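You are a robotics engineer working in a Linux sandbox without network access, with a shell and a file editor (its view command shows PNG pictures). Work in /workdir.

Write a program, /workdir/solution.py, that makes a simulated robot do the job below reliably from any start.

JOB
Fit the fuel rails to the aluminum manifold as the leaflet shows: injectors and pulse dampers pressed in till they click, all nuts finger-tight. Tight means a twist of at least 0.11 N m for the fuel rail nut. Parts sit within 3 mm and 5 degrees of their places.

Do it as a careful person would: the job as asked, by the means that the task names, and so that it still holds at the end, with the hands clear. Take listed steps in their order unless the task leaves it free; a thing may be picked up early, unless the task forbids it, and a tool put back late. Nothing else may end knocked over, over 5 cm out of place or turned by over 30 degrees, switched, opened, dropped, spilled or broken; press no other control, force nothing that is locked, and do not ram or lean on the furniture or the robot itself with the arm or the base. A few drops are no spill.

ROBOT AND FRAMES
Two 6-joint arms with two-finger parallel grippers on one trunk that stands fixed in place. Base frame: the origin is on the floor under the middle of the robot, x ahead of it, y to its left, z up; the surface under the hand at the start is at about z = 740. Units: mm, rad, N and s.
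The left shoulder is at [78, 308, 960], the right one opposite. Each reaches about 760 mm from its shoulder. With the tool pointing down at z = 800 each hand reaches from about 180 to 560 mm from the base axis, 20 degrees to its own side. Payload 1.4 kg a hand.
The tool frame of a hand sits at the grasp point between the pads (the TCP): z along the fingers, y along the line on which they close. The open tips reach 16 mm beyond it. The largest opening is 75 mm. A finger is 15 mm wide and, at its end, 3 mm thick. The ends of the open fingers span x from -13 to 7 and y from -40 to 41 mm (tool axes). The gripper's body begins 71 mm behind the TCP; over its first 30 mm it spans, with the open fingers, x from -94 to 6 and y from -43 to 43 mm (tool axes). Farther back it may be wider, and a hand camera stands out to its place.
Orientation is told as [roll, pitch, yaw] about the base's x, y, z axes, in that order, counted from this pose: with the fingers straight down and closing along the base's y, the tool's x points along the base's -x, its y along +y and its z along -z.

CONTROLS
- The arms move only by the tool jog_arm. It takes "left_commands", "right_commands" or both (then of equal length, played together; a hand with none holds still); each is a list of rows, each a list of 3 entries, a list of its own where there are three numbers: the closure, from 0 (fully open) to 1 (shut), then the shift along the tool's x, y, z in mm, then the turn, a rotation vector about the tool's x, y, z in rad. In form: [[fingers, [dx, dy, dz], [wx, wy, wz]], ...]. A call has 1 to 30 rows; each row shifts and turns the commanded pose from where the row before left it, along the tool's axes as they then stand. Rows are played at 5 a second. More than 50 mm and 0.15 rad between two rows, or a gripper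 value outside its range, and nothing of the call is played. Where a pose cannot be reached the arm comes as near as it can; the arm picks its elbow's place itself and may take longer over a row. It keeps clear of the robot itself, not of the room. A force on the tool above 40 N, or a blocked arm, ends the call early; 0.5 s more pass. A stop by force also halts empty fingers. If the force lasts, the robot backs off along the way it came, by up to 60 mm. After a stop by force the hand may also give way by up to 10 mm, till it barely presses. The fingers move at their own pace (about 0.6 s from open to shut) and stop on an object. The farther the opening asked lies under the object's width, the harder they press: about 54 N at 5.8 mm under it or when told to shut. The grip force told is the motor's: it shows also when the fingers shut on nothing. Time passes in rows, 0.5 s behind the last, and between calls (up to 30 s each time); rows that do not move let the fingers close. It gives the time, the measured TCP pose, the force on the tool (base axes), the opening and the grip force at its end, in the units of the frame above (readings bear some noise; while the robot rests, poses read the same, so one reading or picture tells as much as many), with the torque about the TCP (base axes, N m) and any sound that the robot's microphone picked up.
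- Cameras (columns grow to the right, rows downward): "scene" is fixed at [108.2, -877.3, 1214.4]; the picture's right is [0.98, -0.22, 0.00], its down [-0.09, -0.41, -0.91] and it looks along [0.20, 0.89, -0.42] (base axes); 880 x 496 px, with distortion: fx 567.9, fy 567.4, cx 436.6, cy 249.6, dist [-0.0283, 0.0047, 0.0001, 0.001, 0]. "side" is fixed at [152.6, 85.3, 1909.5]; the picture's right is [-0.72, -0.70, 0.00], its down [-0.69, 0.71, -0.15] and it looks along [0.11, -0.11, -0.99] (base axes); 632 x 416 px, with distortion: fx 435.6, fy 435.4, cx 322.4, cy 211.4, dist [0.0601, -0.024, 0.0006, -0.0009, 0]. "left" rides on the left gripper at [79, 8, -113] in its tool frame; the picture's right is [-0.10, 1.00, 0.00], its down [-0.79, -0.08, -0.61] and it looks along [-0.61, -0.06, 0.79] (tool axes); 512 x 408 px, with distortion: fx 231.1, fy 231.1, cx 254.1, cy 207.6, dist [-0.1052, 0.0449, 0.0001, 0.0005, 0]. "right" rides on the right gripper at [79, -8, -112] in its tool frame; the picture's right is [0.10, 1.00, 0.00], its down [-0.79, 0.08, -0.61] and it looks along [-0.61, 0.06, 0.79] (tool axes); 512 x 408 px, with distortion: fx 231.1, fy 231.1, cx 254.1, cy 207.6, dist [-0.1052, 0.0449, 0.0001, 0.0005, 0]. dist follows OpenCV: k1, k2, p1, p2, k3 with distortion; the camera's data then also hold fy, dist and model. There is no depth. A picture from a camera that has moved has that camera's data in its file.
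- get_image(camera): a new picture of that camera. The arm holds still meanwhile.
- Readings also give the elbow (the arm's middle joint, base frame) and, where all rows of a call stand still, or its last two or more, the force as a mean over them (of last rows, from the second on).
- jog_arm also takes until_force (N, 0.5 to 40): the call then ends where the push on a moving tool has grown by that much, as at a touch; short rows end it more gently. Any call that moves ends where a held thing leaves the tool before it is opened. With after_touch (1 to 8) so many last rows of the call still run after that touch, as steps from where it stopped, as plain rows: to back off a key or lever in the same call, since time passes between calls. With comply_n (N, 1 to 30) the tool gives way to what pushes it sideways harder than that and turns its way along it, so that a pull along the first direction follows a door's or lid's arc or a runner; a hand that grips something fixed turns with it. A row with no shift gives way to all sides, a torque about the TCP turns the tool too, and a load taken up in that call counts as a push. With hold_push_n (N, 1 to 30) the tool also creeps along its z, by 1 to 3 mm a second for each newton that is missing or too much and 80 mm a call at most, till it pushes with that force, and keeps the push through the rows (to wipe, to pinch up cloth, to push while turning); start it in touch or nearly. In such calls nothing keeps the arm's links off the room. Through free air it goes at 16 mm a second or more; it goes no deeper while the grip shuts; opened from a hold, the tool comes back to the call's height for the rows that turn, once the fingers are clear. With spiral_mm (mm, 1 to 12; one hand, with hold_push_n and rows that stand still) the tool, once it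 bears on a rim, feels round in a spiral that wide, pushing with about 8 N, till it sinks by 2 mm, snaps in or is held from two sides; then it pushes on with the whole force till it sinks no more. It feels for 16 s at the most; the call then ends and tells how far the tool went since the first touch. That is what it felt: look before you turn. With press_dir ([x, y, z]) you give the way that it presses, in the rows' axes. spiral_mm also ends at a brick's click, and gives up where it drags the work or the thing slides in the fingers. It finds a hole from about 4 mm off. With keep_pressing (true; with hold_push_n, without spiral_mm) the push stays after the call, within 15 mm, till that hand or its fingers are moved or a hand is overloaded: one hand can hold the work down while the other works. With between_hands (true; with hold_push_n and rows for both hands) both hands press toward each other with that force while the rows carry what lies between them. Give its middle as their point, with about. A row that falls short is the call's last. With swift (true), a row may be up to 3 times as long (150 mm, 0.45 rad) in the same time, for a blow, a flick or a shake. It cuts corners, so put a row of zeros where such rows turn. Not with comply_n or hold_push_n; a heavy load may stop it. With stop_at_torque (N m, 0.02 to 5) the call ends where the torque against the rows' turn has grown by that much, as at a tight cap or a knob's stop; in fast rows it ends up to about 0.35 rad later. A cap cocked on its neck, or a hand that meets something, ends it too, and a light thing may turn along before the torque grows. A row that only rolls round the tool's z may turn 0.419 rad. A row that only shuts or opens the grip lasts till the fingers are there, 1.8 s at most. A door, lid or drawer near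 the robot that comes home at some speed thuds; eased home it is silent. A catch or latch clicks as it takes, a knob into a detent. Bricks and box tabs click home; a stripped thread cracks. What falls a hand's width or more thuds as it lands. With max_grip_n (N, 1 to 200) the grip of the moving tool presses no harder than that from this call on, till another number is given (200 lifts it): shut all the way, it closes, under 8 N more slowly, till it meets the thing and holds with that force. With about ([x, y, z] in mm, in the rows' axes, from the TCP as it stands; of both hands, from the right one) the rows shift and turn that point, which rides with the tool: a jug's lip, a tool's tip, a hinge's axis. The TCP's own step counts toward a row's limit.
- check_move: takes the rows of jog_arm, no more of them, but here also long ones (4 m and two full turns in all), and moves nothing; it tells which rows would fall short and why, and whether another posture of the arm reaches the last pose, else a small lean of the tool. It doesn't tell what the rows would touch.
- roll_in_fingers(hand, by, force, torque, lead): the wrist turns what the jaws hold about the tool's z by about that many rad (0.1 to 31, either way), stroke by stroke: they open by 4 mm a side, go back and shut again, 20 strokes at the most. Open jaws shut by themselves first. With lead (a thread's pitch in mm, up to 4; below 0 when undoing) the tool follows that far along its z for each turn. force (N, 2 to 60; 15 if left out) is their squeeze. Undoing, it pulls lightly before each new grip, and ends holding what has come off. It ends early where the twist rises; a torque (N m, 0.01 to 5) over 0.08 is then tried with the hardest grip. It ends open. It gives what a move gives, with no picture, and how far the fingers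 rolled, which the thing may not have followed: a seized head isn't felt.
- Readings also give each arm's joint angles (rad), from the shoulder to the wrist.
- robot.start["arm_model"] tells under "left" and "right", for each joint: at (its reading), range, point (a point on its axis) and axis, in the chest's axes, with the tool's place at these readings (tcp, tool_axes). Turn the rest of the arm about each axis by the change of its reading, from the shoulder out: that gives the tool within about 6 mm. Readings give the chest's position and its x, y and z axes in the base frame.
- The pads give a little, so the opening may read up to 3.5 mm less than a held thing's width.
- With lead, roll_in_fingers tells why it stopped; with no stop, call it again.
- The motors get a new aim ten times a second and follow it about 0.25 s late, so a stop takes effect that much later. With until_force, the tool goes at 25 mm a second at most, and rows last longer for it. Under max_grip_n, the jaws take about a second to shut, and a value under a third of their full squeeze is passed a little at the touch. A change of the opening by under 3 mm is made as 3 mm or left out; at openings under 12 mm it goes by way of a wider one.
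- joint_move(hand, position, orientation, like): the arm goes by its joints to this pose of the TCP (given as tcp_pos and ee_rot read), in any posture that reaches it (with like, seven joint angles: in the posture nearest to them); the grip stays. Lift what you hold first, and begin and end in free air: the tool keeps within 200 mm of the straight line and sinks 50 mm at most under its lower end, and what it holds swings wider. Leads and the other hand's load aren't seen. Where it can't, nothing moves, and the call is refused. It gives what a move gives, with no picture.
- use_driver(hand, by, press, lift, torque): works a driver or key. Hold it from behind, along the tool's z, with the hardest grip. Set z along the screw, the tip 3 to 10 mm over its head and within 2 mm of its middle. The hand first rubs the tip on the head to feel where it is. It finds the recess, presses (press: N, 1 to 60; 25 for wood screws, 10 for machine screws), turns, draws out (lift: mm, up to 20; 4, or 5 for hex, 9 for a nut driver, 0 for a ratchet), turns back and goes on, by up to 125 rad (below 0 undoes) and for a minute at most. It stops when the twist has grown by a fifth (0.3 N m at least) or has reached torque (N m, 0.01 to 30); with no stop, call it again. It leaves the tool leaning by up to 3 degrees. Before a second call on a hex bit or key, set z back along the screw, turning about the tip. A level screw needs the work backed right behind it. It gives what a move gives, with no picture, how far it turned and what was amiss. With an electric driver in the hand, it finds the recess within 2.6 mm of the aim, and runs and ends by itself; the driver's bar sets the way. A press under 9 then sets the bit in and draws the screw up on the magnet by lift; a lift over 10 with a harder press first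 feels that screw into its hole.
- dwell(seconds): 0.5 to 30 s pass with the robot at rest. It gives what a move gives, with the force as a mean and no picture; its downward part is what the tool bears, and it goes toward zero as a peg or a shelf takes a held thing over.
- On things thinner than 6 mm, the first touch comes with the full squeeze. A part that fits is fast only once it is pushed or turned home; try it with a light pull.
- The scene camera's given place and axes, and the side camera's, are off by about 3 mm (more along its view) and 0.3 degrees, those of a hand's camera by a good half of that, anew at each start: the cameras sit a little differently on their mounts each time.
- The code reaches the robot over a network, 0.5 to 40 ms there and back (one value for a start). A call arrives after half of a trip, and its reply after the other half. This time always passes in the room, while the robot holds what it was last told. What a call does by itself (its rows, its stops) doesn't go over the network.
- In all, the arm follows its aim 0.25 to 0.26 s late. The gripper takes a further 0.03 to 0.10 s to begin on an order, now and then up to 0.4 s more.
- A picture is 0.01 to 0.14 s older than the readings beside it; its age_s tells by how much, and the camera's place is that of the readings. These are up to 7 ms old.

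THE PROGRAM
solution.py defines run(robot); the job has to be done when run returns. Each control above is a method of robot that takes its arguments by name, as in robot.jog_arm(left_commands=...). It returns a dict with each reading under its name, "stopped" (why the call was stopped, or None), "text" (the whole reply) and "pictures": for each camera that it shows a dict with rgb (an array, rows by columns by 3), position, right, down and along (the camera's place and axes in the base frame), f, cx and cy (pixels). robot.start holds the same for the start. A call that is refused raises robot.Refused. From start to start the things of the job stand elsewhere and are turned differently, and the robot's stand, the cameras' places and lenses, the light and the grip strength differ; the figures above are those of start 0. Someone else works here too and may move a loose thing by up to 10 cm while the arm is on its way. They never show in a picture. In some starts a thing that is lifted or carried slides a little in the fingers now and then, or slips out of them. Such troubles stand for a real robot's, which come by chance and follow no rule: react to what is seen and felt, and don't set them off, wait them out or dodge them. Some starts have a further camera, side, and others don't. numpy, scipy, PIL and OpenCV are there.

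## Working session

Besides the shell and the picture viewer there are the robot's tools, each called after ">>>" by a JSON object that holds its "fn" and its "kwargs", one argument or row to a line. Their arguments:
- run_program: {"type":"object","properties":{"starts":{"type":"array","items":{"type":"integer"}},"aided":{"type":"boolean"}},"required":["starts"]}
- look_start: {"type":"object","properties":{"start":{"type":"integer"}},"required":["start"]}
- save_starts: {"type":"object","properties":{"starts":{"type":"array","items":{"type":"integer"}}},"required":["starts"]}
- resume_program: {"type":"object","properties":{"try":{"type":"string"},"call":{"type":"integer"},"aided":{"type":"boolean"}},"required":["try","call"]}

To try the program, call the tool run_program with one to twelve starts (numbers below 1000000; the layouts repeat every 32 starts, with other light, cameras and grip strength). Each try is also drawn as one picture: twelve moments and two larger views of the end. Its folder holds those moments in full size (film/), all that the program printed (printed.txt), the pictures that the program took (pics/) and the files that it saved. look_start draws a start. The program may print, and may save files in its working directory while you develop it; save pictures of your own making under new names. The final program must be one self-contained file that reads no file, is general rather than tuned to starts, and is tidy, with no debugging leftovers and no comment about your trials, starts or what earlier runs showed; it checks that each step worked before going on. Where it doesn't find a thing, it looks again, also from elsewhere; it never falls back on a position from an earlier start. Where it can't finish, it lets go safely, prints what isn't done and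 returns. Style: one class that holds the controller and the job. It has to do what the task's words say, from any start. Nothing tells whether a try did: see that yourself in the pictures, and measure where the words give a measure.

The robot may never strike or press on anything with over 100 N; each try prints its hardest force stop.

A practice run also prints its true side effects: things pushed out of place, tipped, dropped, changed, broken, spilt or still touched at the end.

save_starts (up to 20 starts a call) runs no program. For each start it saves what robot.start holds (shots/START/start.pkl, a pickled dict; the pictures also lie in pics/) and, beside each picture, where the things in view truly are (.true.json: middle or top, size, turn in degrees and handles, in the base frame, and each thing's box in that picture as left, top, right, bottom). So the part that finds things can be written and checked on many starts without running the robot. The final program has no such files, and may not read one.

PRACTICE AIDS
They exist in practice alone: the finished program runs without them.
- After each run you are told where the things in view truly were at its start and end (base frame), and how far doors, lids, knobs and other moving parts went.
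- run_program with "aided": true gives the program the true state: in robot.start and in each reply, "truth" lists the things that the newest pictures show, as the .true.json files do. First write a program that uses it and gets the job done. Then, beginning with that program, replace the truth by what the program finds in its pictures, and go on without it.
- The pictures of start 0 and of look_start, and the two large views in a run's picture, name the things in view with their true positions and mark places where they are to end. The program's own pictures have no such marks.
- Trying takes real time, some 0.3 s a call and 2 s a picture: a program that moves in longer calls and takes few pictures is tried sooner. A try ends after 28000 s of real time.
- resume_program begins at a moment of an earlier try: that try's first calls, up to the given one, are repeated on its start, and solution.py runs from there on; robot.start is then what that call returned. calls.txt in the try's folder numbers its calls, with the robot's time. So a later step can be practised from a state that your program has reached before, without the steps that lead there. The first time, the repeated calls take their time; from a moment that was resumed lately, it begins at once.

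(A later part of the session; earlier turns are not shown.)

```bash
cd /workdir; cat src/e_finder.py src/f_plan.py
```

```text
# ---------------------------------------------------------------------------
# Finding: patches of a part's colour give guesses, which the outline then tests
# ---------------------------------------------------------------------------

def wood_tint(view):
    """The log colour of the bench, the measure for all other colours of that camera."""
    tint = np.log(view.image[::3, ::3] + 10)
    red, yellow = tint[..., 0] - tint[..., 1], tint[..., 1] - tint[..., 2]
    wooden = (red > 0.05) & (red < 0.5) & (yellow > 0.2) & (yellow < 0.7) & (tint[..., 0] > 4.4)
    return np.median(tint[wooden], axis=0) if wooden.sum() > 50 else TINTS[PAINT["wood"]]


def likeness(view, paint):
    """For each pixel, from 0 to 1, how well it matches a paint."""
    if paint not in view.likeness:
        tint = np.log(view.image + 10) - view.wood.astype(np.float32)
        red, yellow, light = tint[..., 0] - tint[..., 1], tint[..., 1] - tint[..., 2], tint.mean(2)
        if paint in ("black", "hole"):
            around = cv2.morphologyEx(light, cv2.MORPH_CLOSE, np.ones((55, 55), np.uint8))
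            margin = np.minimum((-0.3 - light) / 0.3, (around - light - 0.3) / 0.3)
            if paint == "black":
                warmth = (view.image[..., 0] + 3) / (view.image[..., 2] + 3) / np.exp(view.wood[0] - view.wood[2])
                margin = np.minimum.reduce([margin - 0.7 * np.clip((warmth - 0.6) / 0.25, 0, 1), (1.12 - warmth) / 0.2,
                                            (red + 0.45) / 0.1])
        else:
            margin = {"teal": (-0.45 - red) / 0.3, "red": (red - 0.42) / 0.25,
                      "brass": np.minimum((yellow - 0.24 + 0.1 * np.minimum(light + 0.5, 0)) / 0.2, (0.45 - red) / 0.1),
                      "paper": np.minimum((-0.25 - red - yellow) / 0.15, (light + 0.05) / 0.2)}[paint]
        view.likeness[paint] = np.clip(0.5 + margin, 0, 1).astype(np.float32)
    return view.likeness[paint]


def mask_known(view, scene):
    """Marks the pixels that show known things other than wood, or what lies off the bench."""
    columns, rows = np.meshgrid(np.arange(0, view.size[0] + 3, 4.0), np.arange(0, view.size[1] + 3, 4.0))
    eye, spots = view.pose[:3, 3], on_level(view, np.c_[columns.ravel(), rows.ravel()] + 1.5, BENCH + 12)
    known = ~on_bench(spots)
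    known[~known] = cast(eye, unit(spots[~known] - eye), [*scene, *in_sight(view)])[1] != PAINT["wood"]
    known = np.kron(known.reshape(rows.shape), np.ones((4, 4))).astype(np.uint8)
    view.known = cv2.dilate(known, np.ones((5, 5), np.uint8))[:view.size[1], :view.size[0]] > 0


def patches(view, kind, reach):
    """The patches that have a kind's colour and size and show nothing known, with their middles and some pixels."""
    mask = ((likeness(view, kind.paint) > 0.5) & ~view.known).astype(np.uint8)
    count, labels, stats, middles = cv2.connectedComponentsWithStats(cv2.morphologyEx(mask, cv2.MORPH_OPEN, np.ones((3, 3))))
    found = []
    for k in range(1, count):
        spot = on_level(view, middles[k], BENCH + 18)[0]
        distance = np.linalg.norm(spot - view.pose[:3, 3])
        area = stats[k, cv2.CC_STAT_AREA] * (distance / view.focal[0]) ** 2
        if distance < reach and 0.35 * kind.area < area < 9 * kind.area:
            pixels = np.argwhere(labels == k)[:, ::-1]
            found.append(Record(middle=middles[k], spot=spot, area=area, scale=view.focal[0] / distance, box=stats[k, :4],
                                pixels=pixels[np.random.default_rng(0).permutation(len(pixels))[:50]]))
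    return found


def touches(view, part, patch):
    """Whether a known part accounts for a good share of a patch."""
    pixels = project(view, apply(part.pose, part.kind.shape.points[::7]))
    return (np.linalg.norm(pixels[:, None] - patch.pixels, axis=2).min(0) < 5 * patch.scale).mean() > 0.3


def bench_cells():
    return np.array([(x, y, BENCH + 24.0) for x in range(175, 770, 25) for y in range(-600, 601, 25)])


def on_bench(points, margin=0.0):
    return (points[..., 0] > 140 + margin) & (points[..., 0] < 860) & (np.abs(points[..., 1]) < 680)


def resting(kind, rest, level):
    """The pose of a part that rests on a level with this way in its own axes pointing up."""
    T = swing(rest, Z)
    return shift(0, 0, level - apply(T, kind.shape.corners)[:, 2].min()) @ T


def climb(merit, poses, spread, count=80, scales=(1, 0.4, 0.15)):
    """From these poses, random level steps (x, y, heading) towards the highest merit; gives it and its pose."""
    random = np.random.default_rng(0)
    for scale in scales:
        steps = scale * random.normal(0, spread, (count, 3))
        moved = poses[random.integers(len(poses), size=count)]
        moved[:, :3, :3] = spin(2, steps[:, 2])[:, :3, :3] @ moved[:, :3, :3]
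        moved[:, :2, 3] += steps[:, :2]
        poses = np.r_[poses, moved]
        marks = merit(poses)
        poses, count = poses[np.argsort(-marks)[:max(5, count // 100)]], min(count, 500)
    return marks.max(), poses[0]


def showing(view, paint, pixels, unknown=0.3):
    return np.where(inside(view, pixels), sample(likeness(view, paint), pixels), unknown)


def paint_shown(view, kind, T, scene):
    """The share of a part that nothing else hides, and how well its paint shows where it should."""
    spots = apply(T, kind.spots)
    spots = spots[shown(view, spots, scene)]
    bare = cast(view.pose[:3, 3], unit(spots - view.pose[:3, 3]), [(kind.shape, T)])[1] == PAINT[kind.paint]
    bare |= bare.sum() < 6
    return len(spots) / len(kind.spots), showing(view, kind.paint, project(view, spots[None, bare])).mean() if len(spots) else 0.0


def contrast(views, paint, inner, outer):
    """A merit of poses: how much better their inner points show a paint than their outer points."""
    points, weights = np.vstack([inner, outer]), np.r_[np.ones(len(inner)), -np.ones(len(outer))] / len(inner)
    return lambda poses: np.mean([showing(view, paint, project(view, apply_all(poses, points))) @ weights
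                                  for view in views], axis=0)


def guesses(view, kind, patch, rests, most=4):
    """These resting poses, turned and shifted so that the part's colour and a patch best cover each other."""
    grain = 1.4 * np.sqrt(kind.area / len(kind.spots)) * patch.scale + 0.5
    evidence = np.where(view.known, np.float32(0.6), likeness(view, kind.paint))
    centre = kind.spots.mean(0)

    def overlap(poses):
        pixels = project(view, apply_all(poses, kind.spots - centre)).astype(np.float32)
        gaps = ((pixels ** 2).sum(2)[..., None] - 2 * pixels @ patch.pixels.T).min(1) + (patch.pixels ** 2).sum(1)
        return np.where(inside(view, pixels), sample(evidence, pixels), 0.6).mean(1) * (1 / (1 + gaps / grain ** 2)).mean(1)

    found = []
    for T in np.array(rests) @ shift(centre):
        T[:2, 3] = 0
        upright = kind.round and abs(T[2, 2]) > 0.9
        poses = shift(on_level(view, patch.middle, T[2, 3])[0] * [1, 1, 0]) @ SPINS[:1 if upright else None] @ T
        marks = overlap(poses)
        spread = np.sqrt(kind.spots.var(0).sum()) * (0.6 if kind.name == "rail" else 0.2)
        peaks = [k for k in np.argsort(-marks) if marks[k] >= max(marks[k - 1], marks[(k + 1) % len(marks)])]
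        found += [climb(overlap, poses[k:k + 1], (spread, spread, 0.15)) for k in peaks[:3]]
    found.sort(key=lambda item: -item[0])
    return [T @ shift(-centre) for mark, T in found[:most] if mark > max(0.3, 0.75 * found[0][0])]


def misfit(view, pixels, scene):
    """How much of the pixels' colours is left over once each paint gets a colour of its own, shaded by its slope."""
    _, paint, _, normal = cast(view.pose[:3, 3], rays_of(view, pixels), [*scene, *in_sight(view)])
    tint = np.log(sample(view.image, pixels[None])[0] + 10) @ np.linalg.cholesky(TINT_METRIC + GREY / 0.2 ** 2)
    left = 0.0
    for index in np.unique(paint):
        rows = paint == index
        usual = (TINTS[index] - TINTS[PAINT["wood"]] + view.wood) @ np.linalg.cholesky(TINT_METRIC + GREY / 0.2 ** 2)
        A = np.vstack([np.c_[np.ones(rows.sum()), normal[rows] - normal[rows].mean(0)], np.eye(4) * 2])
        b = np.vstack([tint[rows] - usual, np.zeros((4, 3))])
        left += np.log1p(((A @ np.linalg.lstsq(A, b, rcond=None)[0] - b) ** 2).sum(1)).sum()
    return left / len(pixels)


def best_rest(view, patch, tries, scene):
    """Fits each try (a kind and a resting pose) and gives the fit that explains the patch best, or None."""
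    fits = []
    for kind, T in tries:
        found = fit([view], kind.shape, T, resting_prior(T), scene, (round(2 + 3 * patch.scale), 4, 3, 2), most=200)
        found.visible, painted = paint_shown(view, kind, found.pose, scene)
        if found.visible > 0.25 and found.count > 8:
            found.kind, found.merit = kind, found.score * painted
            fits.append(found)
    if not fits:
        return None
    corners = np.vstack([patch.pixels, *[project(view, apply(f.pose, f.kind.shape.corners)) for f in fits]])
    low, high = np.maximum(corners.min(0) - 3, 0), np.minimum(corners.max(0) + 3, view.size - 1)
    step = max(1.0, np.sqrt(np.prod(high - low) / 2500))
    window = np.stack(np.meshgrid(*[np.arange(a, b, step) for a, b in zip(low, high)]), -1).reshape(-1, 2)
    for found in fits:
        found.misfit = misfit(view, window, [(found.kind.shape, found.pose), *scene])
        up = found.pose[2, 2]
        found.misfit += (found.kind.paint == "brass") * (0.05 if up < -0.8 else 0.02 if up < 0.8 else 0.0)
    fits.sort(key=lambda found: found.misfit - 0.6 * found.merit)
    fits[0].rivals = fits[1:]
    return fits[0]


def spot_manifold(view):
    """A rough pose of the manifold: where the picture, seen from above, shows a grey top with six dark ports."""
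    xs, ys = np.arange(200, 800, 4.0), np.arange(-400, 400, 4.0)
    grid = np.stack([*np.meshgrid(xs, ys, indexing="ij"), np.full((len(xs), len(ys)), BENCH + PORT_TOP)], -1)
    tint = np.log(sample(view.image, project(view, grid)) + 10)
    light, warmth = tint.mean(2), np.clip(tint[..., 0] - tint[..., 2], 0, 0.4)
    patch, found = np.stack(np.meshgrid(*[np.arange(-34, 35) * 4.0] * 2, indexing="ij"), -1), []
    for yaw in np.radians(np.arange(-48, 49, 6)):
        x, y = np.moveaxis(np.abs(patch @ turn(yaw * Z)[:2, :2]), -1, 0)
        top = (x < 41) & (y < 128)
        ports = (np.abs(x - 20) < 14) & ((y < 27) | (np.abs(y - 90) < 27))

        def mean(image, mask):
            return cv2.filter2D(image, -1, (mask / mask.sum()).astype(np.float32))

        spread = np.sqrt(np.maximum(mean(light ** 2, top) - mean(light, top) ** 2, 0) + 0.01)
        marks = (mean(light, top & ~ports) - mean(light, ports)) / (2 * spread) - 1.5 * mean(warmth, top)
        i, j = np.unravel_index(marks.argmax(), marks.shape)
        found.append((marks[i, j], shift(xs[i], ys[j], BENCH) @ turn(yaw * Z)))
    return max(found, key=lambda item: item[0])[1]


def find_board(views, board, manifold):
    """The pose of a board, by its dark holes; None where it isn't seen."""
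    T = manifold @ shift(*board.usual, 0)
    views = sorted(views, key=lambda view: -well_placed(view.pose, apply(T, board.shape.corners)).sum())[:5]
    ring = SPINS[::6, :3, 0]
    inner, outer = (np.vstack([(x, y, board.height) + share * r * ring for x, y, r in board.holes]) for share in (0.5, 1.6))
    mark, T = climb(contrast(views, "hole", inner, outer), T[None], (35, 35, 0.06), 9000, (1, 0.15, 0.08, 0.04))
    found = fit(views, board.shape, T, stiffness([5, 5, 0.01], [1e-4, 1e-4, 0.05]), reaches=(4, 3, 2))
    log("board", round(mark, 2), round(found.score, 2), (inverse(manifold) @ found.pose)[:3, 3], round(heading(found.pose[:3, 0]), 3))
    return levelled(found.pose) if mark > 0.15 else None


def resting_prior(T, across=6.0):
    """What is known of a part that rests: its height and tilt well, its place and heading roughly."""
    return stiffness([across, across, 1.2], [0.025, 0.025, 0.3])


def levelled(T, height=BENCH):
    return shift(T[0, 3], T[1, 3], height) @ turn(heading(T[:3, 0]) * Z)


def refine_arm(arm, manifold, free=(3.0, 3.0, 0.01)):
    """Estimates an arm's errors from its sightings of the manifold; gives each sighting's miss in mm.

    The manifold's x, y and yaw are estimated along, within the spreads that free gives.
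    """
    angles, pulls, seen, roots = (np.array([getattr(s, name) for s in arm.sightings])
                                  for name in ("angles", "pull", "seen", "root"))

    def misses(x):
        cameras = true_frames(arm, angles, pulls, x[:-3])[:, 6] @ true_mount(arm, x[:-3])
        here = cameras @ seen
        there = nudged(manifold, np.r_[x[-3:-1], 0, 0, 0, x[-1]])
        turns = Rotation.from_matrix(here[:, :3, :3] @ there[:3, :3].T).as_rotvec()
        return np.c_[here[:, :3, 3] - there[:3, 3], turns]

    spread, mean = np.r_[ARM_SPREAD, free], np.r_[arm.expected, 0, 0, 0]
    spread[24:30] = arm.mount_spread
    x = np.r_[arm.errors, 0, 0, 0]
    for tolerance in (100, 10, 4, 4):
        miss = np.einsum("nij,nj->ni", roots, misses(x))
        weight = 1 / np.sqrt(1 + (miss ** 2).sum(1, keepdims=True) / tolerance ** 2)
        J = np.array([((np.einsum("nij,nj->ni", roots, misses(x + 1e-3 * step)) - miss) * weight).ravel() * 1e3
                      for step in np.diag(spread)]).T
        x -= spread * np.linalg.solve(J.T @ J + np.eye(len(x)), J.T @ (miss * weight).ravel() + (x - mean) / spread)
    arm.errors = x[:-3]
    return np.linalg.norm(misses(x) * [1, 1, 1, 150, 150, 150], axis=1)


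# ---------------------------------------------------------------------------
# Planning: the cheapest chain of grasps and set-downs that takes a part to its seat
# ---------------------------------------------------------------------------

STAND_OFF = 30.0  # how far back along the fingers the hand comes from
HOVER = 12.0     # how high a part hangs over the mouth of its place


def site(T, depth=0.0, toll=0.0, anchor=None, shunned=(), width=None):
    """A pose in which a part can be taken or left, with the width across which it is best held there.

    Shunned lists the arms and tool poses that failed there.
    """
    return Record(pose=T, depth=depth, toll=toll, anchor=anchor, shunned=shunned, width=width)


def strain(arm, angles):
    """The demerit of postures near a joint's limit or with the elbow nearly straight."""
    return 1.5 * np.exp(-np.maximum(slack(arm, angles), 0) / 0.06) + 2 * np.maximum(-0.6 - angles[..., 2], 0)


def approach_poses(tools, depth):
    """For each grasping tool pose: itself, the stand-off behind it, and two on its way up."""
    rises = np.zeros((2, len(tools), 4, 4))
    rises[..., 2, 3] = np.multiply.outer([0.5, 1.0], depth + HOVER + 4)
    return np.stack([tools, tools @ shift(0, 0, -STAND_OFF), *(tools + rises)])


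def joined(*tables):
    """Records of arrays, end to end."""
    return Record(**{name: np.concatenate([getattr(table, name) for table in tables]) for name in vars(tables[0])})


def picked(table, rows):
    return Record(**{name: column[rows] for name, column in vars(table).items()})


def makeshift_grasps(arms, part, depth, scene, random, count=40000):
    """Grasps drawn at random that reach a part in an awkward place, the best first."""
    kind, draw = part.kind, random.uniform
    long = int(kind.name != "rail") * 2
    low, high = kind.shape.corners[:, long].min(), kind.shape.corners[:, long].max()
    lines = spin(long, draw(-np.pi, np.pi, count))
    lines[:, :3, 3] = 22.7 * Z if kind.name == "rail" else 0
    lines[:, long, 3] = draw(low + 2, high - 2, count)
    if kind.name != "rail" and abs(part.pose[2, 2]) < 0.9:
        lines[::5] = shift(0, 0, (low + high) / 2) @ spin(0, np.pi / 2)
    bites = np.tile(np.eye(4), (count, 1, 1))
    bites[:, 0, 3], bites[:, 2, 3] = draw(-4, 5, count), np.minimum(draw(-13, -3, count), draw(-13, 3, count))
    tools = lines @ spin(1, draw(-np.pi, np.pi, count)) @ FINGERS_DOWN @ bites
    axes = part.pose[2, :3] @ tools[:, :3, :3]
    tools = tools[(axes[:, 2] < -0.38) & (np.abs(axes[:, 1]) < 0.7)]
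    found = []
    for arm in arms:
        able = tools[slack(arm, readings_for(arm, part.pose @ tools, sag=False)) > 0]
        grasps = pinches(kind.pinched, able[:1500], kind.give)
        grasps.plays = np.minimum(draw(4.5, 11, len(grasps.plays)), WIDEST - grasps.widths)
        angles = readings_for(arm, approach_poses(part.pose @ grasps.tools, np.full(len(grasps.plays), depth)))
        able = (slack(arm, angles) > 0).all(0)
        grasps, angles = picked(grasps, able), angles[:, able]
        if able.any():
            gap = room_for(arm, angles, scene, grasps.widths + grasps.plays, horizon=8).min(0)
            grasps.demerits += 1 + 12 / grasps.plays + 3 * (part.pose[2, :3] @ grasps.tools[:, :3, :3])[:, 1] ** 2
            cost = grasps.demerits + crowding(gap) + strain(arm, angles).max(0)
            found.append(picked(grasps, np.argsort(cost)[:min(np.isfinite(cost).sum(), 25)]))
    return found


def likeliest(sight, touches, reach, doubt):
    """The level shift at which a hole most likely is, after it wasn't found within reach of these touches.

    A picture tells least along its line of sight, and shows a held part a little too near.
    """
    ahead = unit(sight * [1, 1, 0])
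    along, across = np.mgrid[-7:7:0.2, -5:5:0.2].reshape(2, -1)
    spots = np.outer(along, ahead) + np.outer(across, np.cross(Z, ahead))
    belief = (6 * doubt ** 2 + ((along + 0.6) / (0.8 + sight @ ahead)) ** 2 + (across / 0.8) ** 2) ** -4
    for touch in touches:
        belief *= 1 - 0.8 * np.exp(-((spots - touch) ** 2).sum(1) / reach ** 2)
    return spots[belief.argmax()]


def crowding(gap, least=0.3):
    """The demerit of a narrow gap."""
    return np.where(gap > least, 1.5 * np.exp(-np.maximum(gap, -9) / 2), np.inf)


def possible_holds(arms, kind, sites, grasps, free):
    """All ways of holding the part at each site that an arm can reach with the hand above the bench.

    The fingers close nearly level, but for the grasps that are marked as free.
    """
    poses = (np.array([s.pose for s in sites])[:, None] @ kind.twins).reshape(-1, 4, 4)
    ups = poses[:, 2, :3]
    slope = 0.78 if kind.name == "rail" else 0.02 if kind.round else 0.3
    slope = np.where(np.isin(np.arange(len(poses)) // len(kind.twins), (0, 1)), max(slope, 0.14), slope)
    rows, grasp = np.nonzero((ups @ grasps[:, :3, 2].T < -0.38)
                             & (np.abs(ups @ grasps[:, :3, 1].T) < np.maximum(slope[:, None], 0.7 * free)))
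    tools = poses[rows] @ grasps[grasp]
    edge = HAND_BALLS[np.abs(HAND_BALLS[:, 0] + 20) > 10]
    above = (tools[:, 2, ::2] @ edge[:, :3:2].T - edge[:, 3]).min(1) + tools[:, 2, 3] > BENCH + 0.5
    rows, grasp, tools = rows[above], grasp[above], tools[above]
    found = []
    for index, arm in enumerate(arms):
        angles = readings_for(arm, tools, sag=False)
        able = slack(arm, angles) > 0
        found.append((rows[able], grasp[able], np.full(able.sum(), index), strain(arm, angles[able]), angles[able, 2]))
    rows, grasp, arm, cost, elbow = map(np.concatenate, zip(*found))
    return Record(poses=poses, rows=rows, site=rows // len(kind.twins), grasp=grasp, arm=arm, cost=cost, elbow=elbow)


def plan_moves(arms, kind, sites, scene, more=(), held=None):
    """The cheapest way from sites[0] to sites[1], as a cost and a list of holds that take and leave in turn.

    More grasps than the usual may be given. With held, an arm's index, the way begins in that hand, in the last grasp.
    """
    table = joined(kind.grasps, *more)
    grasps, widths, demerits = table.tools, table.widths, table.demerits
    h = possible_holds(arms, kind, sites, grasps, np.arange(len(grasps)) >= len(kind.grasps.tools))
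    hold, depth = h.grasp * len(arms) + h.arm, np.array([s.depth for s in sites])[h.site]
    cost = h.cost + 1.5 + demerits[h.grasp] + np.array([s.toll for s in sites])[h.site] / 2
    if sites[1].width:
        cost += 4.0 * (h.site == 1) * (np.abs(widths[h.grasp] - sites[1].width) > 0.4)
    if kind.name == "nut":
        cost += (h.site == 1) * 16 / np.bincount(hold, h.site == 1)[hold].clip(1)
    cost += (h.site == 1) * (16.0 if kind.name in ("nut", "damper") else 8.0) * np.maximum(-0.55 - h.elbow, 0)
    for index in (0, 1):
        for arm, tool in sites[index].shunned:
            rows = np.flatnonzero((h.site == index) & (h.arm == (arm is arms[1])))
            unlike = (((h.poses[h.rows[rows]] @ grasps[h.grasp[rows]] - tool)[:, :3] * [1, 1, 1, 0.02]) ** 2).sum((1, 2))
            cost[rows] += 3.0 * np.exp(-unlike / 0.3)
    present, held = (None, False) if held is None else ((len(grasps) - 1) * len(arms) + held, True)
    if held:
        cost[(h.site == 0) | ((h.grasp == len(grasps) - 1) & (hold != present))] = np.inf
    checked = np.isinf(cost)

    def distances(source, allowed, first_hold=None):
        to_site, to_hold = np.full(len(sites), np.inf), np.full(len(grasps) * len(arms), np.inf)
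        if first_hold is None:
            to_site[source] = 0
        else:
            to_hold[first_hold] = 0
        for _ in range(5):
            np.minimum.at(to_hold, hold, np.where(allowed, to_site[h.site] + cost, np.inf))
            np.minimum.at(to_site, h.site, to_hold[hold] + cost)
        return to_site, to_hold

    while True:
        (out_site, out_hold), (back_site, back_hold) = distances(0, h.site != 1, present), distances(1, h.site != 0)
        if np.isinf(out_site[1]):
            return np.inf, []
        taking, leaving = cost + back_hold[hold], cost + back_site[h.site]
        chain = [] if held else [np.argmin(np.where(h.site == 0, taking, np.inf))]
        while len(chain) < 1 or len(chain) % 2 != held or h.site[chain[-1]] != 1:
            if len(chain) % 2 != held:
                chain.append(np.argmin(np.where(hold == (hold[chain[-1]] if chain else present), leaving, np.inf)))
            else:
                chain.append(np.argmin(np.where(h.site == h.site[chain[-1]], taking, np.inf)))
        if checked[chain].all():
            return out_site[1], [Record(arm=arms[h.arm[k]], site=sites[h.site[k]], pose=h.poses[h.rows[k]],
                                        grasp=grasps[h.grasp[k]], width=widths[h.grasp[k]],
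                                        play=table.plays[h.grasp[k]]) for k in chain]
        through = np.where(checked, np.inf, np.minimum(out_site[h.site] + taking, out_hold[hold] + leaving))
        batch = np.union1d(np.argsort(through)[:120], chain)
        batch = batch[~checked[batch]]
        checked[batch] = True
        for index, arm in enumerate(arms):
            rows = batch[h.arm[batch] == index]
            angles = readings_for(arm, approach_poses(h.poses[h.rows[rows]] @ grasps[h.grasp[rows]], depth[rows]))
            able = (slack(arm, angles) > 0).all(0)
            cost[rows[~able]] = np.inf
            rows, angles = rows[able], angles[:, able]
            if len(rows):
                gap = room_for(arm, angles, scene, (widths + table.plays)[h.grasp[rows]], horizon=8).min(0)
                cost[rows] += crowding(gap, np.where(hold[rows] == present, -1.5, 0.3)) + 0.3 * strain(arm, angles[1:]).max(0)
                middle = apply(sites[0].pose, kind.shape.middle)
                sights = (true_frames(arm, angles[1])[:, 6] @ arm.mount)[:, :3, 3] - middle
                hidden = cast(middle, unit(sights), scene)[0] < np.linalg.norm(sights, axis=1)
                cost[rows] += 6.0 * hidden * (h.site[rows] == 0)
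```

```bash
cd /workdir; sed -n 1,330p src/g_job.py
```

```text
# ---------------------------------------------------------------------------
# The controller and the job
# ---------------------------------------------------------------------------

SAFE_HEIGHT = 105.0
PATIENCE = 6000.0  # seconds after which the job is given up
NUT_GAP = 28.0   # the opening of the fingers as they swing back round a nut
NUT_GRIP = 32.0  # with this squeeze the fingers ride up a nut's corners at about 0.3 N m
GAZE = unit([-0.33, 0.0, 0.94])
FINEST = np.array([0.0004, 0.0005, 0.0006, 0.001, 0.0015, 0.004])


def in_reach_steps(start, poses):
    """The poses, with others put between wherever a step is too long for one row."""
    steps = [start]
    for T in poses:
        last, step = steps[-1], difference(T, steps[-1])
        count = int(max(np.linalg.norm(step[:3]) / 49, np.linalg.norm(step[3:]) / 0.148)) + 1
        steps += [nudged(last, step * k / count) for k in range(1, count + 1)]
    return steps[1:]


class Mishap(Exception):
    """A step that didn't go as planned."""


class Job:
    """Drives both arms and does the steps of the leaflet."""

    def __init__(self, robot):
        self.robot = robot
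        self.random = np.random.default_rng(0)
        self.arms = [Record(name=name, side=side, mount=usual_mount(side), errors=USUAL_ERRORS.copy(),
                            expected=USUAL_ERRORS.copy(), mount_spread=ARM_SPREAD[24:], sightings=[], closure=0.0,
                            droop=np.zeros(6), friction=DEAD_BAND.copy(), held=None, tries=0, way_out=None,
                            doubt=45.0)
                     for name, side in SIDES.items()]
        self.kinds = part_kinds()
        self.seats = seats()
        self.manifold = None
        self.fixtures = []
        self.boards = []
        self.parts = []
        self.leads = []
        self.clicks = 0
        self.trouble = None
        self.remedy = None
        self.read(robot.start)
        for arm in self.arms:
            arm.command = arm.tool
            arm.bias = view_of(robot.start["pictures"][arm.name]).pose[:3, 3] - (arm.tool @ arm.mount)[:3, 3]

    # ----- Moving -----

    def read(self, reply):
        self.reply = reply
        self.clicks += any(word in reply["text"].partition("heard:")[2] for word in ("snap", "click"))
        for arm in self.arms:
            if arm.name + "_tcp_pos" in reply:
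                axes = Rotation.from_euler("xyz", reply[arm.name + "_ee_rot"]).as_matrix()
                arm.tool = pose(axes, reply[arm.name + "_tcp_pos"]) @ FINGERS_DOWN
                arm.angles = backward(arm.side, arm.tool)
                arm.force = np.array(reply[arm.name + "_force"])
                arm.moment = np.array(reply[arm.name + "_moment"])
                arm.opening = reply[arm.name + "_gripper_width"]

    def pull(self, arm):
        return np.nan_to_num(np.tanh((backward(arm.side, arm.command) - arm.angles) / 0.002))

    def posture(self, arm):
        return true_frames(arm, arm.angles, self.pull(arm))

    def tool(self, arm):
        return self.posture(arm)[6]

    def play(self, arm, commands, **options):
        """Plays commanded poses as rows."""
        for first in range(0, len(commands), 30):
            rows = []
            for T in commands[first:first + 30]:
                step = inverse(arm.command) @ T
                move, twist = step[:3, 3].round(1), turn_of(step).round(4)
                rows.append([arm.closure, move.tolist(), twist.tolist()])
                arm.command = arm.command @ shift(move) @ turn(twist)
            self.read(self.robot.jog_arm(**{arm.name + "_commands": rows}, **options))
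            stopped = self.reply["stopped"] or "out of reach" in self.reply["text"] and "out of reach"
            if stopped:
                self.anchor(arm)
            if arm.held and (arm.opening < 3 or stopped and "left the tool" in stopped):
                self.lose(arm)
                raise Mishap("the part has left the fingers")
            if stopped:
                raise Mishap(stopped)

    def anchor(self, arm):
        """Makes the commanded pose known again."""
        T = arm.tool
        try:
            self.read(self.robot.joint_move(hand=arm.name, position=T[:3, 3].tolist(), orientation=Rotation.from_matrix(
                (T @ FINGERS_DOWN)[:3, :3]).as_euler("xyz").tolist()))
        except self.robot.Refused:
            self.read(self.robot.dwell(seconds=0.5))
        arm.command = T

    def follow(self, arm, path, speed=1.0, rest=1, push=0.0, **options):
        """Runs along joint readings with eased ends, leading the joints by their friction and their delay.

        With push, the tool bears down on what it touches with that force.
        """
        path = np.vstack([arm.angles, path])
        effort = np.maximum(np.linalg.norm(np.diff(forward(arm.side, path)[:, :3, 3], axis=0), axis=1) / 44,
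                            np.linalg.norm(np.diff(path, axis=0), axis=1) / 0.15)
        along = np.r_[0, np.cumsum(effort + 1e-9)]
        count = int(along[-1] / speed) + 1
        while True:
            pace = np.minimum(np.minimum(np.arange(1, count + 1), np.arange(count, 0, -1)), 3.0)
            share = np.r_[0, np.cumsum(pace) / pace.sum(), np.ones(rest)]
            angles = np.stack([np.interp(share * along[-1], along, column) for column in path.T], 1)
            steps, ways = np.diff(angles, axis=0), [np.zeros(6)]
            for step in steps:
                ways.append(np.where(np.abs(step) > 1e-4, np.sign(step), ways[-1]))
            chain = frames(arm.side, angles[1:])
            lead = joint_lag(arm, angles[1:], np.array(ways[1:]), torques(chain, chain[:, 6, :3, 3], -push * Z))
            ahead = np.vstack([steps[1:], np.zeros(6)])
            lead += 5 * JOINT_DELAY * np.sign(steps) * np.minimum(np.abs(steps), np.abs(ahead)) * (steps * ahead > 0)
            commands = forward(arm.side, angles[1:] + lead)
            if len(in_reach_steps(commands[0], commands[1:])) < len(commands):
                break
            count += 1 + count // 12
        arm.ways = ways[-1]
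        self.play(arm, in_reach_steps(arm.command, commands), **options)

    def learn_lag(self, arm, before):
        """After a move through free air, takes what the joints trail by as their droop and friction."""
        trail = np.nan_to_num(backward(arm.side, arm.command) - arm.angles)
        miss = np.clip(trail - joint_lag(arm, arm.angles, arm.ways), -0.008, 0.008)
        miss *= (arm.angles - before) * arm.ways > 0.0015
        arm.droop = arm.droop + 0.15 * miss
        arm.friction = np.clip(arm.friction + 0.07 * arm.ways * miss, 0.3 * DEAD_BAND, 2 * DEAD_BAND)

    def readings_along(self, arm, targets):
        """Joint readings along straight lines from the tool's true pose through the targets."""
        poses = [self.tool(arm)]
        for target in targets:
            start, step = poses[-1], difference(target, poses[-1])
            count = int(np.linalg.norm(step[:3]) / 8 + np.linalg.norm(step[3:]) / 0.05) + 1
            poses += [nudged(start, step * k / count) for k in range(1, count + 1)]
        angles = readings_for(arm, np.array(poses))
        still = np.abs(angles - angles[0]).max(0) < FINEST
        return np.where(still, arm.angles, arm.angles + angles[1:] - angles[0]
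                        + arm.errors[18:24] * (self.pull(arm) - np.sign(angles[-1] - angles[-2])))

    def glide(self, arm, *targets, speed=0.3, rest=1, **options):
        """Moves the tool along straight lines through these poses."""
        path = self.readings_along(arm, targets)
        if (slack(arm, path) < -0.025).any():
            raise Mishap("out of reach")
        self.follow(arm, path, speed, rest, **options)

    def settle(self, arm, target, back, tolerance=0.7, point=(0, 0, 0), tries=3):
        """Comes to a pose through free air from a step back, again and again till a point of the tool is near enough.

        Gives the shift by which the aim has to be led there.
        """
        aim = np.zeros(3)
        for attempt in range(tries):
            self.glide(arm, shift(aim + back) @ target, shift(aim) @ target)
            self.learn_lag(arm, readings_for(arm, shift(aim + back) @ target))
            miss = apply(target, point) - apply(self.tool(arm), point)
            if np.linalg.norm(miss) > 25:
                raise Mishap("the hand is held back")
            if np.linalg.norm(miss - 0.7 * unit(back) * (unit(back) @ miss)) < tolerance * (1 + 0.15 * attempt):
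                break
            aim = np.clip(aim + 0.45 * miss, -3, 3)
        log("      settle", attempt + 1, miss)
        return shift(aim)

    def bear(self, arm, goals, forces, point=(0, 0, 0), **options):
        """Row by row, commands the tool to stand at the goals and push with the forces at one of its points."""
        angles = readings_for(arm, np.array(goals))
        chain = frames(arm.side, angles)
        load = torques(chain, chain[:, 6, :3] @ np.r_[point, 1], np.array(forces, float)[:, None])
        commands = forward(arm.side, angles + arm.errors[12:18] * load + joint_lag(arm, angles, 0.0, load))
        self.play(arm, in_reach_steps(arm.command, commands), **options)

    def grip(self, arm, opening, **options):
        arm.closure = float(np.clip(1 - opening / WIDEST, 0, 1))
        self.play(arm, [arm.command] * 2, **options)

    def scene(self, arm=None, without=()):
        """All that stands about, for an arm that has to keep clear of it."""
        things = [(TRUNK, np.eye(4)), *self.fixtures] + [(MANIFOLD, self.manifold)] * (self.manifold is not None)
        things += [(board.shape, T) for board, T in self.boards]
        things += [(part.kind.shape, part.pose) for part in self.parts
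                   if not any(part is other for other in (*without, *(a.held for a in self.arms)))]
        return things + (self.shapes_of(self.other(arm)) if arm else [])

    def other(self, arm):
        return self.arms[arm is self.arms[0]]

    def shapes_of(self, arm):
        chain = self.posture(arm)
        return hand_scene(chain[6], arm.opening) + [(shape, chain[k]) for k, shape in LINK_SHAPES]

    def room(self, arm, angles, scene):
        """The least clearance of an arm, with what it holds, in each of these postures."""
        load = np.zeros((0, 4))
        if arm.held:
            balls = arm.held.kind.balls
            load = np.c_[apply(inverse(arm.grasp), balls[:, :3]), balls[:, 3]]
        return room_for(arm, angles, scene, max(arm.opening, WIDEST * (1 - arm.closure)), load)

    def route(self, arm, goal, care):
        """A path of joint readings to the goal that keeps clear of everything, or None; care scales the margins."""
        scene, start = self.scene(arm), arm.angles
        wanted = min(care * (arm.doubt + 10), 28)
        ends = np.minimum(self.room(arm, np.array([start, goal]), scene) - 1, wanted)
        points = forward(arm.side, np.array([start, goal]))[:, :3, 3]

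        def leg(a, b):
            return np.linspace(a, b, int(np.abs((b - a) * [500, 500, 400, 240, 180, 100]).sum() / 22) + 2)[1:]

        def clear(a, b):
            path = leg(a, b)
            spots = forward(arm.side, path)[:, :3, 3]
            apart = np.linalg.norm(spots[:, None] - points, axis=2)
            apart = care * (apart + 60 * np.linalg.norm(path[:, None] - [start, goal], axis=2))
            high = spots[:, 2] >= np.minimum((points[:, 2] - 12 + 0.5 * apart).min(1), BENCH + SAFE_HEIGHT)
            return high.all() and (self.room(arm, path, scene) >= np.minimum((ends + 0.12 * apart).min(1), wanted)).all()

        def lifted(angles):
            T = forward(arm.side, angles)
            inward = unit((shoulder(arm.side) - T[:3, 3]) * [1, 1, 0]) * np.sign(angles[1])
            tries = backward(arm.side, np.array([shift(up * Z + back * inward) @ T for up in (70, 150) for back in (0, 50)]))
            return list(tries[slack(arm, tries) > 0])

        nodes = [start, goal, *lifted(start), *lifted(goal)]
        known = {}
        for _ in range(3):
            apart = np.linalg.norm((np.array(nodes)[:, None] - nodes) * [2, 2, 2, 1, 1, 1], axis=2) + 0.3
            while True:
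                for (i, j), free in known.items():
                    apart[i, j] = apart[j, i] = apart[i, j] if free else 0
                before = dijkstra(apart, indices=1, return_predecessors=True)[1]
                if before[0] < 0:
                    break
                order = [0]
                while order[-1] != 1:
                    order.append(before[order[-1]])
                for i, j in zip(order, order[1:]):
                    if not known.setdefault((i, j), (i, j) in known or clear(nodes[i], nodes[j])):
                        break
                else:
                    return np.vstack([leg(nodes[i], nodes[j]) for i, j in zip(order, order[1:])])
            for low, high, spread, count in ((-0.1, 1.1, 0.35, 5), (0, 0, 0.15, 2), (1, 1, 0.15, 2)):
                tries = start + self.random.uniform(low, high, (60, 1)) * (goal - start)
                tries += spread * self.random.normal(-np.eye(6)[1], 1, (60, 6))
                tries = tries[slack(arm, tries) > 0]
                if len(tries):
                    nodes += list(tries[np.argsort(-self.room(arm, tries, scene), kind="stable")[:count]])
        return None

    def travel(self, arm, goal):
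        """Goes to joint readings through free air."""
        if slack(arm, goal) < -0.05:
            raise Mishap("out of reach")
        path = next((path for path in (self.route(arm, goal, care) for care in (1, 0.5, 0.2)) if path is not None), None)
        if path is None:
            log("no route", arm.name, arm.angles, goal, self.room(arm, np.array([arm.angles, goal]), self.scene(arm)))
            raise Mishap("no clear way")
        self.follow(arm, path, rest=2)
        self.learn_lag(arm, path[max(len(path) - 4, 0)])

    def park(self, arm):
        goal = np.array([0.9 * arm.side, -0.1, 0.35, -0.5, 0, 0])
        if np.abs(arm.angles - goal).max() > 0.1:
            self.travel(arm, goal)

    def go(self, arm, goal):
        """Travels to joint readings, with the other arm out of the way."""
        self.park(self.other(arm))
        self.travel(arm, goal)

    def attempt(self, step, *arguments):
        """Does a step and gives whether it worked; after a mishap the hands back off from their work."""
        try:
            step(*arguments)
            return True
        except (Mishap, self.robot.Refused) as mishap:
            log("MISHAP", step.__name__, mishap)
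            self.trouble = mishap
        for arm in self.arms:
            way_out, arm.way_out = arm.way_out, None
            if way_out:
                self.attempt(way_out)
        return False

    # ----- Looking -----

    def look(self, arm):
        """A picture from the hand, placed by what is known of the arm's errors."""
        for _ in range(4):
            view = view_of(self.robot.get_image(camera=arm.name)["pictures"][arm.name])
            drift = view.pose[:3, 3] - (arm.tool @ usual_mount(arm.side))[:3, 3] - arm.bias
            if np.linalg.norm(drift) < 0.7:
                arm.bias += 0.3 * drift
                break
            log("   drift", drift)
            self.play(arm, [arm.command])
        view.arm, view.angles, view.pull = arm, arm.angles, self.pull(arm)
        view.wood = wood_tint(view)
        view.opening = arm.opening
        self.placed(view)
        view.own = [(shape, inverse(view.pose) @ T) for shape, T in
                    hand_scene(self.tool(arm), arm.opening) + self.shapes_of(self.other(arm))]
        keep(view)
        return view

    def placed(self, view):
        view.pose = true_frames(view.arm, view.angles, view.pull)[6] @ true_mount(view.arm)
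        return view

    def viewpoints(self, arm, point, distances, count=400, without=(), lowest=SAFE_HEIGHT):
        """Random clear postures in which the hand's camera has the point in plain sight."""
        draw = self.random.uniform
        T = tool_at((0, 0, 0), heading(point - shoulder(arm.side)) + draw(-1, 1, count), draw(-0.4, 0.9, count),
                    draw(-1.8, 1.8, count))
        T[:, :3, 3] = point - (T[:, :3, :3] @ (arm.mount[:3, 3] + GAZE * draw(*distances, (count, 1)))[..., None])[..., 0]
```

```bash
cd /workdir; sed -n 330,600p src/g_job.py
```

```text
        T[:, :3, 3] = point - (T[:, :3, :3] @ (arm.mount[:3, 3] + GAZE * draw(*distances, (count, 1)))[..., None])[..., 0]
        angles = readings_for(arm, T)
        able = (slack(arm, angles) > 0.08) & (angles[:, 2] > -0.85) & (T[:, 2, 3] > BENCH + lowest)
        rays = (T[able] @ arm.mount)[:, :3, 3] - point
        angles = angles[able][cast(point, unit(rays), self.scene(without=without))[0] > np.linalg.norm(rays, axis=1)]
        return angles[self.room(arm, angles, self.scene()) > min(arm.doubt + 10, 29)] if len(angles) else angles

    def fixed_views(self, fresh=True):
        """Pictures from the cameras that stand in the room."""
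        pictures = {name: picture for name, picture in self.robot.start["pictures"].items() if name not in SIDES}
        if fresh:
            pictures = {name: self.robot.get_image(camera=name)["pictures"][name] for name in pictures}
        views = [view_of(picture) for picture in pictures.values()]
        for view in views:
            view.wood = wood_tint(view)
        return views

    def find_manifold(self, views):
        """Seeks the manifold all over these pictures; gives whether it was found."""
        prior = stiffness([20, 20, 0.1], [1e-3, 1e-3, 0.1])
        scene = [thing for arm in self.arms for thing in self.shapes_of(arm)] * (self.manifold is not None)
        best = max((fit([view], MANIFOLD, spot_manifold(view), prior, scene, (4, 3, 2, 2)) for view in views),
                   key=lambda found: found.score)
        log("manifold", best.scores, best.pose[:3, 3], heading(best.pose[:3, 0]))
        if best.score > 0.3:
            self.move_manifold(best.pose)
        return best.score > 0.3

    def move_manifold(self, T):
        """Lists the manifold, with all that is fitted to it, at a new pose."""
        for part in self.parts:
            if part.seat:
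                part.pose = levelled(T) @ inverse(self.manifold) @ part.pose
        self.manifold = levelled(T)

    def seek_manifold(self):
        """Looks for the manifold with the arms out of the way, then from the hands."""
        for arm in self.arms:
            self.attempt(self.park, arm)
        if self.find_manifold(self.fixed_views()):
            return
        for arm in self.arms:
            self.go(arm, backward(arm.side, tool_at((380, 80 * arm.side, BENCH + 230), -0.3 * arm.side, 0.1)))
            if self.find_manifold([self.look(arm)]):
                return
            self.park(arm)
        raise Mishap("the manifold isn't seen")

    def fit_mount(self, arm):
        """Finds how the camera sits on its mount from the open fingertips in its picture."""
        view = view_of(self.robot.start["pictures"][arm.name])
        view.pose, view.size = arm.mount, np.array([view.size[0], 262])
        tips = body([solid("robot", apply(T, s.corners)) for shape, T in hand_scene(np.eye(4), arm.opening)[1:]
                     for s in shape.solids])
        prior = pivoted(np.diag(ARM_SPREAD[24:] ** -2.0), arm.mount[:3, 3])
        found = fit([view], tips, np.eye(4), prior, [(PALM, np.eye(4))], reaches=(5, 4, 3, 2, 2))
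        log("mount", found.score, difference(inverse(found.pose) @ arm.mount, arm.mount))
        if found.score > 0.4:
            arm.mount = inverse(found.pose) @ arm.mount
            arm.mount_spread = np.r_[0.3, 0.2, 0.3, 0.002, 0.002, 0.002]

    def sight_manifold(self, view):
        """Fits the manifold in a hand's picture and adds that to the arm's sightings."""
        arm, best = view.arm, None
        for attempt in range(12 if arm.doubt > 10 else 2):
            guess = nudged(self.manifold, np.r_[self.random.normal(0, arm.doubt / 3 * (attempt > 0), 3), 0, 0, 0])
            found = fit([view], MANIFOLD, guess, stiffness(arm.doubt, arm.doubt / 500), most=400,
                        reaches=(20, 14, 10, 8, 5, 3) if arm.doubt > 10 or attempt else (6, 4))
            found = fit([view], MANIFOLD, found.pose, stiffness(20, 0.1), reaches=(3, 2, 2), most=1000)
            best = found if best is None or found.score > best.score else best
            if best.score > 0.55:
                break
        log("sight", arm.name, attempt, round(best.score, 2), round(best.count), difference(best.pose, self.manifold) * [1, 1, 1, 57, 57, 57])
        if best.score < 0.45 or best.count < 80:
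            return False
        spread = np.linalg.inv(best.seen + stiffness(20, 0.1)) + np.linalg.inv(stiffness(0.3, 0.001))
        arm.sightings.append(Record(angles=view.angles, pull=view.pull, seen=inverse(view.pose) @ best.pose,
                                    root=np.linalg.cholesky(np.linalg.inv(spread)).T))
        misses = refine_arm(arm, self.manifold, (0.01, 0.01, 1e-4))
        arm.doubt = max(3.0, 45 / len(arm.sightings) ** 1.3)
        log("   misses", misses)
        return True

    def calibrate(self, arm, count=10):
        """Learns the arm's errors from pictures of the manifold, taken in postures as unlike as can be."""
        taken, views = [], []
        for attempt in range(2 * count):
            if len(arm.sightings) >= count:
                break
            reach = (290, 340) if len(arm.sightings) < 2 else (200, 300)
            options = np.vstack([self.viewpoints(arm, apply(self.manifold, (0, y * arm.side, PORT_TOP + 1)), reach, 150)
                                 for y in (-20, 30, 80)])
            if not len(options):
                continue
            weights = np.array([3, 1.5, 1.5, 1.2, 1.2, 0.5])
            novelty = np.linalg.norm((options[:, None] - np.reshape(taken, (-1, 6))) * weights, axis=2).min(1, initial=9)
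            goal = options[np.argmax(novelty - 0.2 * np.abs(options - arm.angles).max(1))]
            taken.append(goal)
            if self.attempt(self.go, arm, goal):
                views.append(self.look(arm))
                self.sight_manifold(views[-1])
        return [self.placed(view) for view in views]

    def find_leaflet(self, views):
        """Finds the standing leaflet by the foot of its sheet, and keeps the room behind it."""
        ys = np.linspace(-204, 204, 28)
        paper = [(3, y, 14) for y in ys] + [(3 + 0.58 * up, y, 14 + up) for y in (-205, 205) for up in (5, 10, 15, 20)]
        bench = [(-12, y, 0) for y in ys] + [(3 + 0.58 * up, y, 14 + up) for y in (-218, 218) for up in (0, 3, 6, 9)]
        mark, T = climb(contrast(views, "paper", paper, bench), self.manifold[None] @ shift(220, 0, 0), (45, 110, 0.1),
                        2500, (1, 0.15, 0.08, 0.04, 0.02))
        log("leaflet", mark, T[:2, 3], heading(T[:3, 0]))
        if mark > 0.12:
            self.fixtures = [(wedge(218), T)]

    def sweep(self, cells, enough):
        """Yields pictures from the hands till all but enough of these points of the bench have been in plain sight."""
        cells = cells[clearance(cells, self.scene()) > 0]
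        for arm in self.arms:
            mine, left = cells[:, 1] * arm.side >= 0, np.ones(len(cells), bool)
            while (mine & left).sum() > enough:
                todo = cells[mine & left]
                aims = todo[self.random.integers(len(todo), size=10)]
                options = np.vstack([self.viewpoints(arm, aim, (220, 330), 120) for aim in aims])
                if not len(options):
                    break
                gains = well_placed(true_frames(arm, options)[:, 6] @ arm.mount, todo).sum(1)
                gains = gains / (1 + 0.25 * np.abs(options - arm.angles).max(1))
                if gains.max() < 1 or not self.attempt(self.go, arm, options[gains.argmax()]):
                    break
                view = self.look(arm)
                seen = well_placed(view.pose, cells) & shown(view, cells, self.scene())
                log("sweep", arm.name, len(todo), round(gains.max()), (seen & mine & left).sum())
                yield view
                if not (seen & mine & left).any():
                    break
                left &= ~seen
            cells = cells[left]
            self.attempt(self.park, arm)

    def levels_at(self, point, doubt=10.0):
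        """The heights of the surfaces on which something may rest near a point."""
        for board, T in self.boards:
            within = (board.half - np.abs(apply(inverse(T), point)[:2])).min()
            if within > -doubt:
                return [BENCH + board.height] + [BENCH] * int(within < doubt)
        return [BENCH]

    def sockets(self, kind):
        """The poses in which a part of this kind stands in a hole of a board."""
        sunk = {"injector": (RACK, 7.6, COLLAR), "spacer": (TRAY, 8.7, 14.0), "damper": (TRAY, 5.5, 9.9)}
        return [T @ shift(x, y, board.height - sunk[kind.name][2]) for board, T in self.boards for x, y, r in board.holes
                if kind.name in sunk and board is sunk[kind.name][0] and r == sunk[kind.name][1]]

    def identify(self, view, patch, paint, known=()):
        """The fit of a resting part of this paint that best explains a patch, or None."""
        tries = list(known)
        for kind in self.kinds.values():
            if kind.paint == paint and patch.area < 9 * kind.area:
                rests = [resting(kind, rest, level) for rest in kind.rests for level in self.levels_at(patch.spot, 20)]
                if kind.name == "spacer" and BENCH + TRAY.height in self.levels_at(patch.spot, 20):
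                    rests += [shift(0, 0, BENCH + TRAY.height - sunk) for sunk in (7, 14)]
                for group, most in [([rest], 2) for rest in rests] if paint == "brass" else [(rests, 4)]:
                    tries += [(kind, T @ spin(2, yaw)) for T in guesses(view, kind, patch, group, most)
                              for yaw in ((0, 0.35, 0.7) if kind.name == "nut" and abs(T[2, 2]) > 0.9 else (0,))]
                for socket in self.sockets(kind):
                    if np.linalg.norm(project(view, apply(socket, kind.spots.mean(0))) - patch.middle) < 14 * patch.scale:
                        tries += [(kind, T) for T in guesses(view, kind, patch, [socket], 2)]
        return best_rest(view, patch, tries, self.scene(without=self.loose()))

    def notice(self, view, reach=380.0):
        """Adds the parts that a picture shows newly or better than before, and forgets those that it shows gone."""
        mask_known(view, self.scene(without=self.loose()) + self.loads())
        near = np.array([shift(x, y, 0) for x in (-5, 0, 5) for y in (-5, 0, 5)])
        for part in self.loose():
            spots = apply(part.pose, part.kind.spots)
            if well_placed(view.pose, spots).all() and shown(view, spots, self.scene(without=[part]) + self.loads()).all():
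                if showing(view, part.kind.paint, project(view, apply_all(near, spots))).mean(1).max() < 0.25:
                    log("gone", part.kind.name, part.pose[:3, 3])
                    self.forget(part)
                    self.leads.append(spots.mean(0))
        for kind in (self.kinds[name] for name in ("rail", "injector", "nut", "spacer")):
            for patch in patches(view, kind, reach):
                there = [part for part in self.loose() if kind.paint in ("black", part.kind.paint)
                         and touches(view, part, patch)]
                if len(there) > 1 or there and (there[0].kind.paint != kind.paint or there[0].worth > 0.6 * patch.scale):
                    continue
                found = self.identify(view, patch, kind.paint, [(part.kind, part.pose) for part in there])
                if found and found.merit > (0.35 if kind.paint == "black" else 0.1) and on_bench(found.pose[:3, 3], 22):
                    self.enter(found, found.merit * found.visible * patch.scale, there)

    def enter(self, found, worth, same):
        """Lists a newly fitted part, unless a better sighting claims its patch or its room."""
        spots = apply(found.pose, found.kind.spots)
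        same = same + [part for part in self.loose() if part.kind.paint == found.kind.paint
                       and (clearance(spots, [(part.kind.shape, part.pose)]) < 1).mean() > 0.1]
        if all(worth > part.worth for part in same):
            part = same[0] if same else Record(seat=None, shunned=[], seen_from=0 * Z)
            self.parts = [other for other in self.parts if not any(other is old for old in same)] + [part]
            part.kind, part.pose, part.merit, part.worth = found.kind, found.pose, found.merit * found.visible, worth

    def loads(self):
        """What the hands hold, as part of a scene."""
        return [(arm.held.kind.shape, self.tool(arm) @ inverse(arm.grasp)) for arm in self.arms if arm.held]

    def look_at(self, part, point, distances, demerit, arms):
        """A near picture of a part by the first of these arms that can take it, from the way with the least demerit."""
        for arm in arms:
            options = self.viewpoints(arm, point, distances, 1200, [part], 45)
            if not arm.held and len(options):
                ways = unit((true_frames(arm, options)[:, 6] @ arm.mount)[:, :3, 3] - point)
                if self.attempt(self.go, arm, options[np.argmin(demerit(ways) + 0.4 * np.abs(options - arm.angles).max(1))]):
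                    return self.look(arm)
        return None

    def inspect(self, part):
        """Takes a close look at a loose part from a new side; gives whether it is still listed."""
        middle, steep = apply(part.pose, part.kind.shape.middle), 0.45 if part.kind.paint == "brass" else 0.78
        view = self.look_at(part, middle, (210, 260) if part.kind.name == "rail" else (150, 200),
                            lambda ways: 6 * np.abs(ways[:, 2] - steep) + 2 * np.maximum(ways @ part.seen_from - 0.5, 0),
                            sorted(self.arms, key=lambda arm: -arm.side * middle[1]))
        if view:
            part.worth, part.seen_from = min(part.worth, 0.15), unit(view.pose[:3, 3] - middle)
            self.notice(view)
        if part.worth <= 0.15:
            self.forget(part)
        return self.listed(part)

    def survey(self):
        """Finds the boards and the loose parts."""
        views = list(self.sweep(bench_cells(), 12))
        boards = [(board, find_board(views, board, self.manifold)) for board in (RACK, TRAY)]
        self.boards = [(board, T) for board, T in boards if T is not None]
        while views:
            self.notice(views.pop())
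        for part in sorted(self.loose(), key=lambda part: part.pose[1, 3]):
            if part.merit < 0.45 and self.listed(part):
                self.inspect(part)
        self.leads = []
        log("PARTS", *[f"\n  {p.kind.name} {apply(p.pose, p.kind.shape.middle).round()} up {p.pose[2, 2]:.1f} m {p.merit:.2f} w {p.worth:.2f}" for p in self.parts])

    def search(self, kind):
        """Looks for the missing parts of a kind: round the places where things were lost, else all over the bench."""
        cells, leads, self.leads = bench_cells(), self.leads, []
        regions = [cells[np.linalg.norm(cells[:, :2] - lead[:2], axis=1) < reach] for lead in leads for reach in (50, 140)]
        wanted = sum(seat.part is None for seat in self.seats[kind.name]) if leads else len(self.loose(kind)) + 1
        for region in regions or [cells]:
            if len(self.loose(kind)) < wanted:
                for view in self.sweep(region, len(region) // 150):
                    self.notice(view)
                    if len(self.loose(kind)) >= wanted:
                        break
        self.leads = []

    def listed(self, part):
        return any(part is other for other in self.parts)

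    def forget(self, part):
        self.parts = [other for other in self.parts if other is not part]

    def loose(self, kind=None):
        return [part for part in self.parts if part.seat is None and (kind is None or part.kind is kind)
                and not any(part is arm.held for arm in self.arms)]
```

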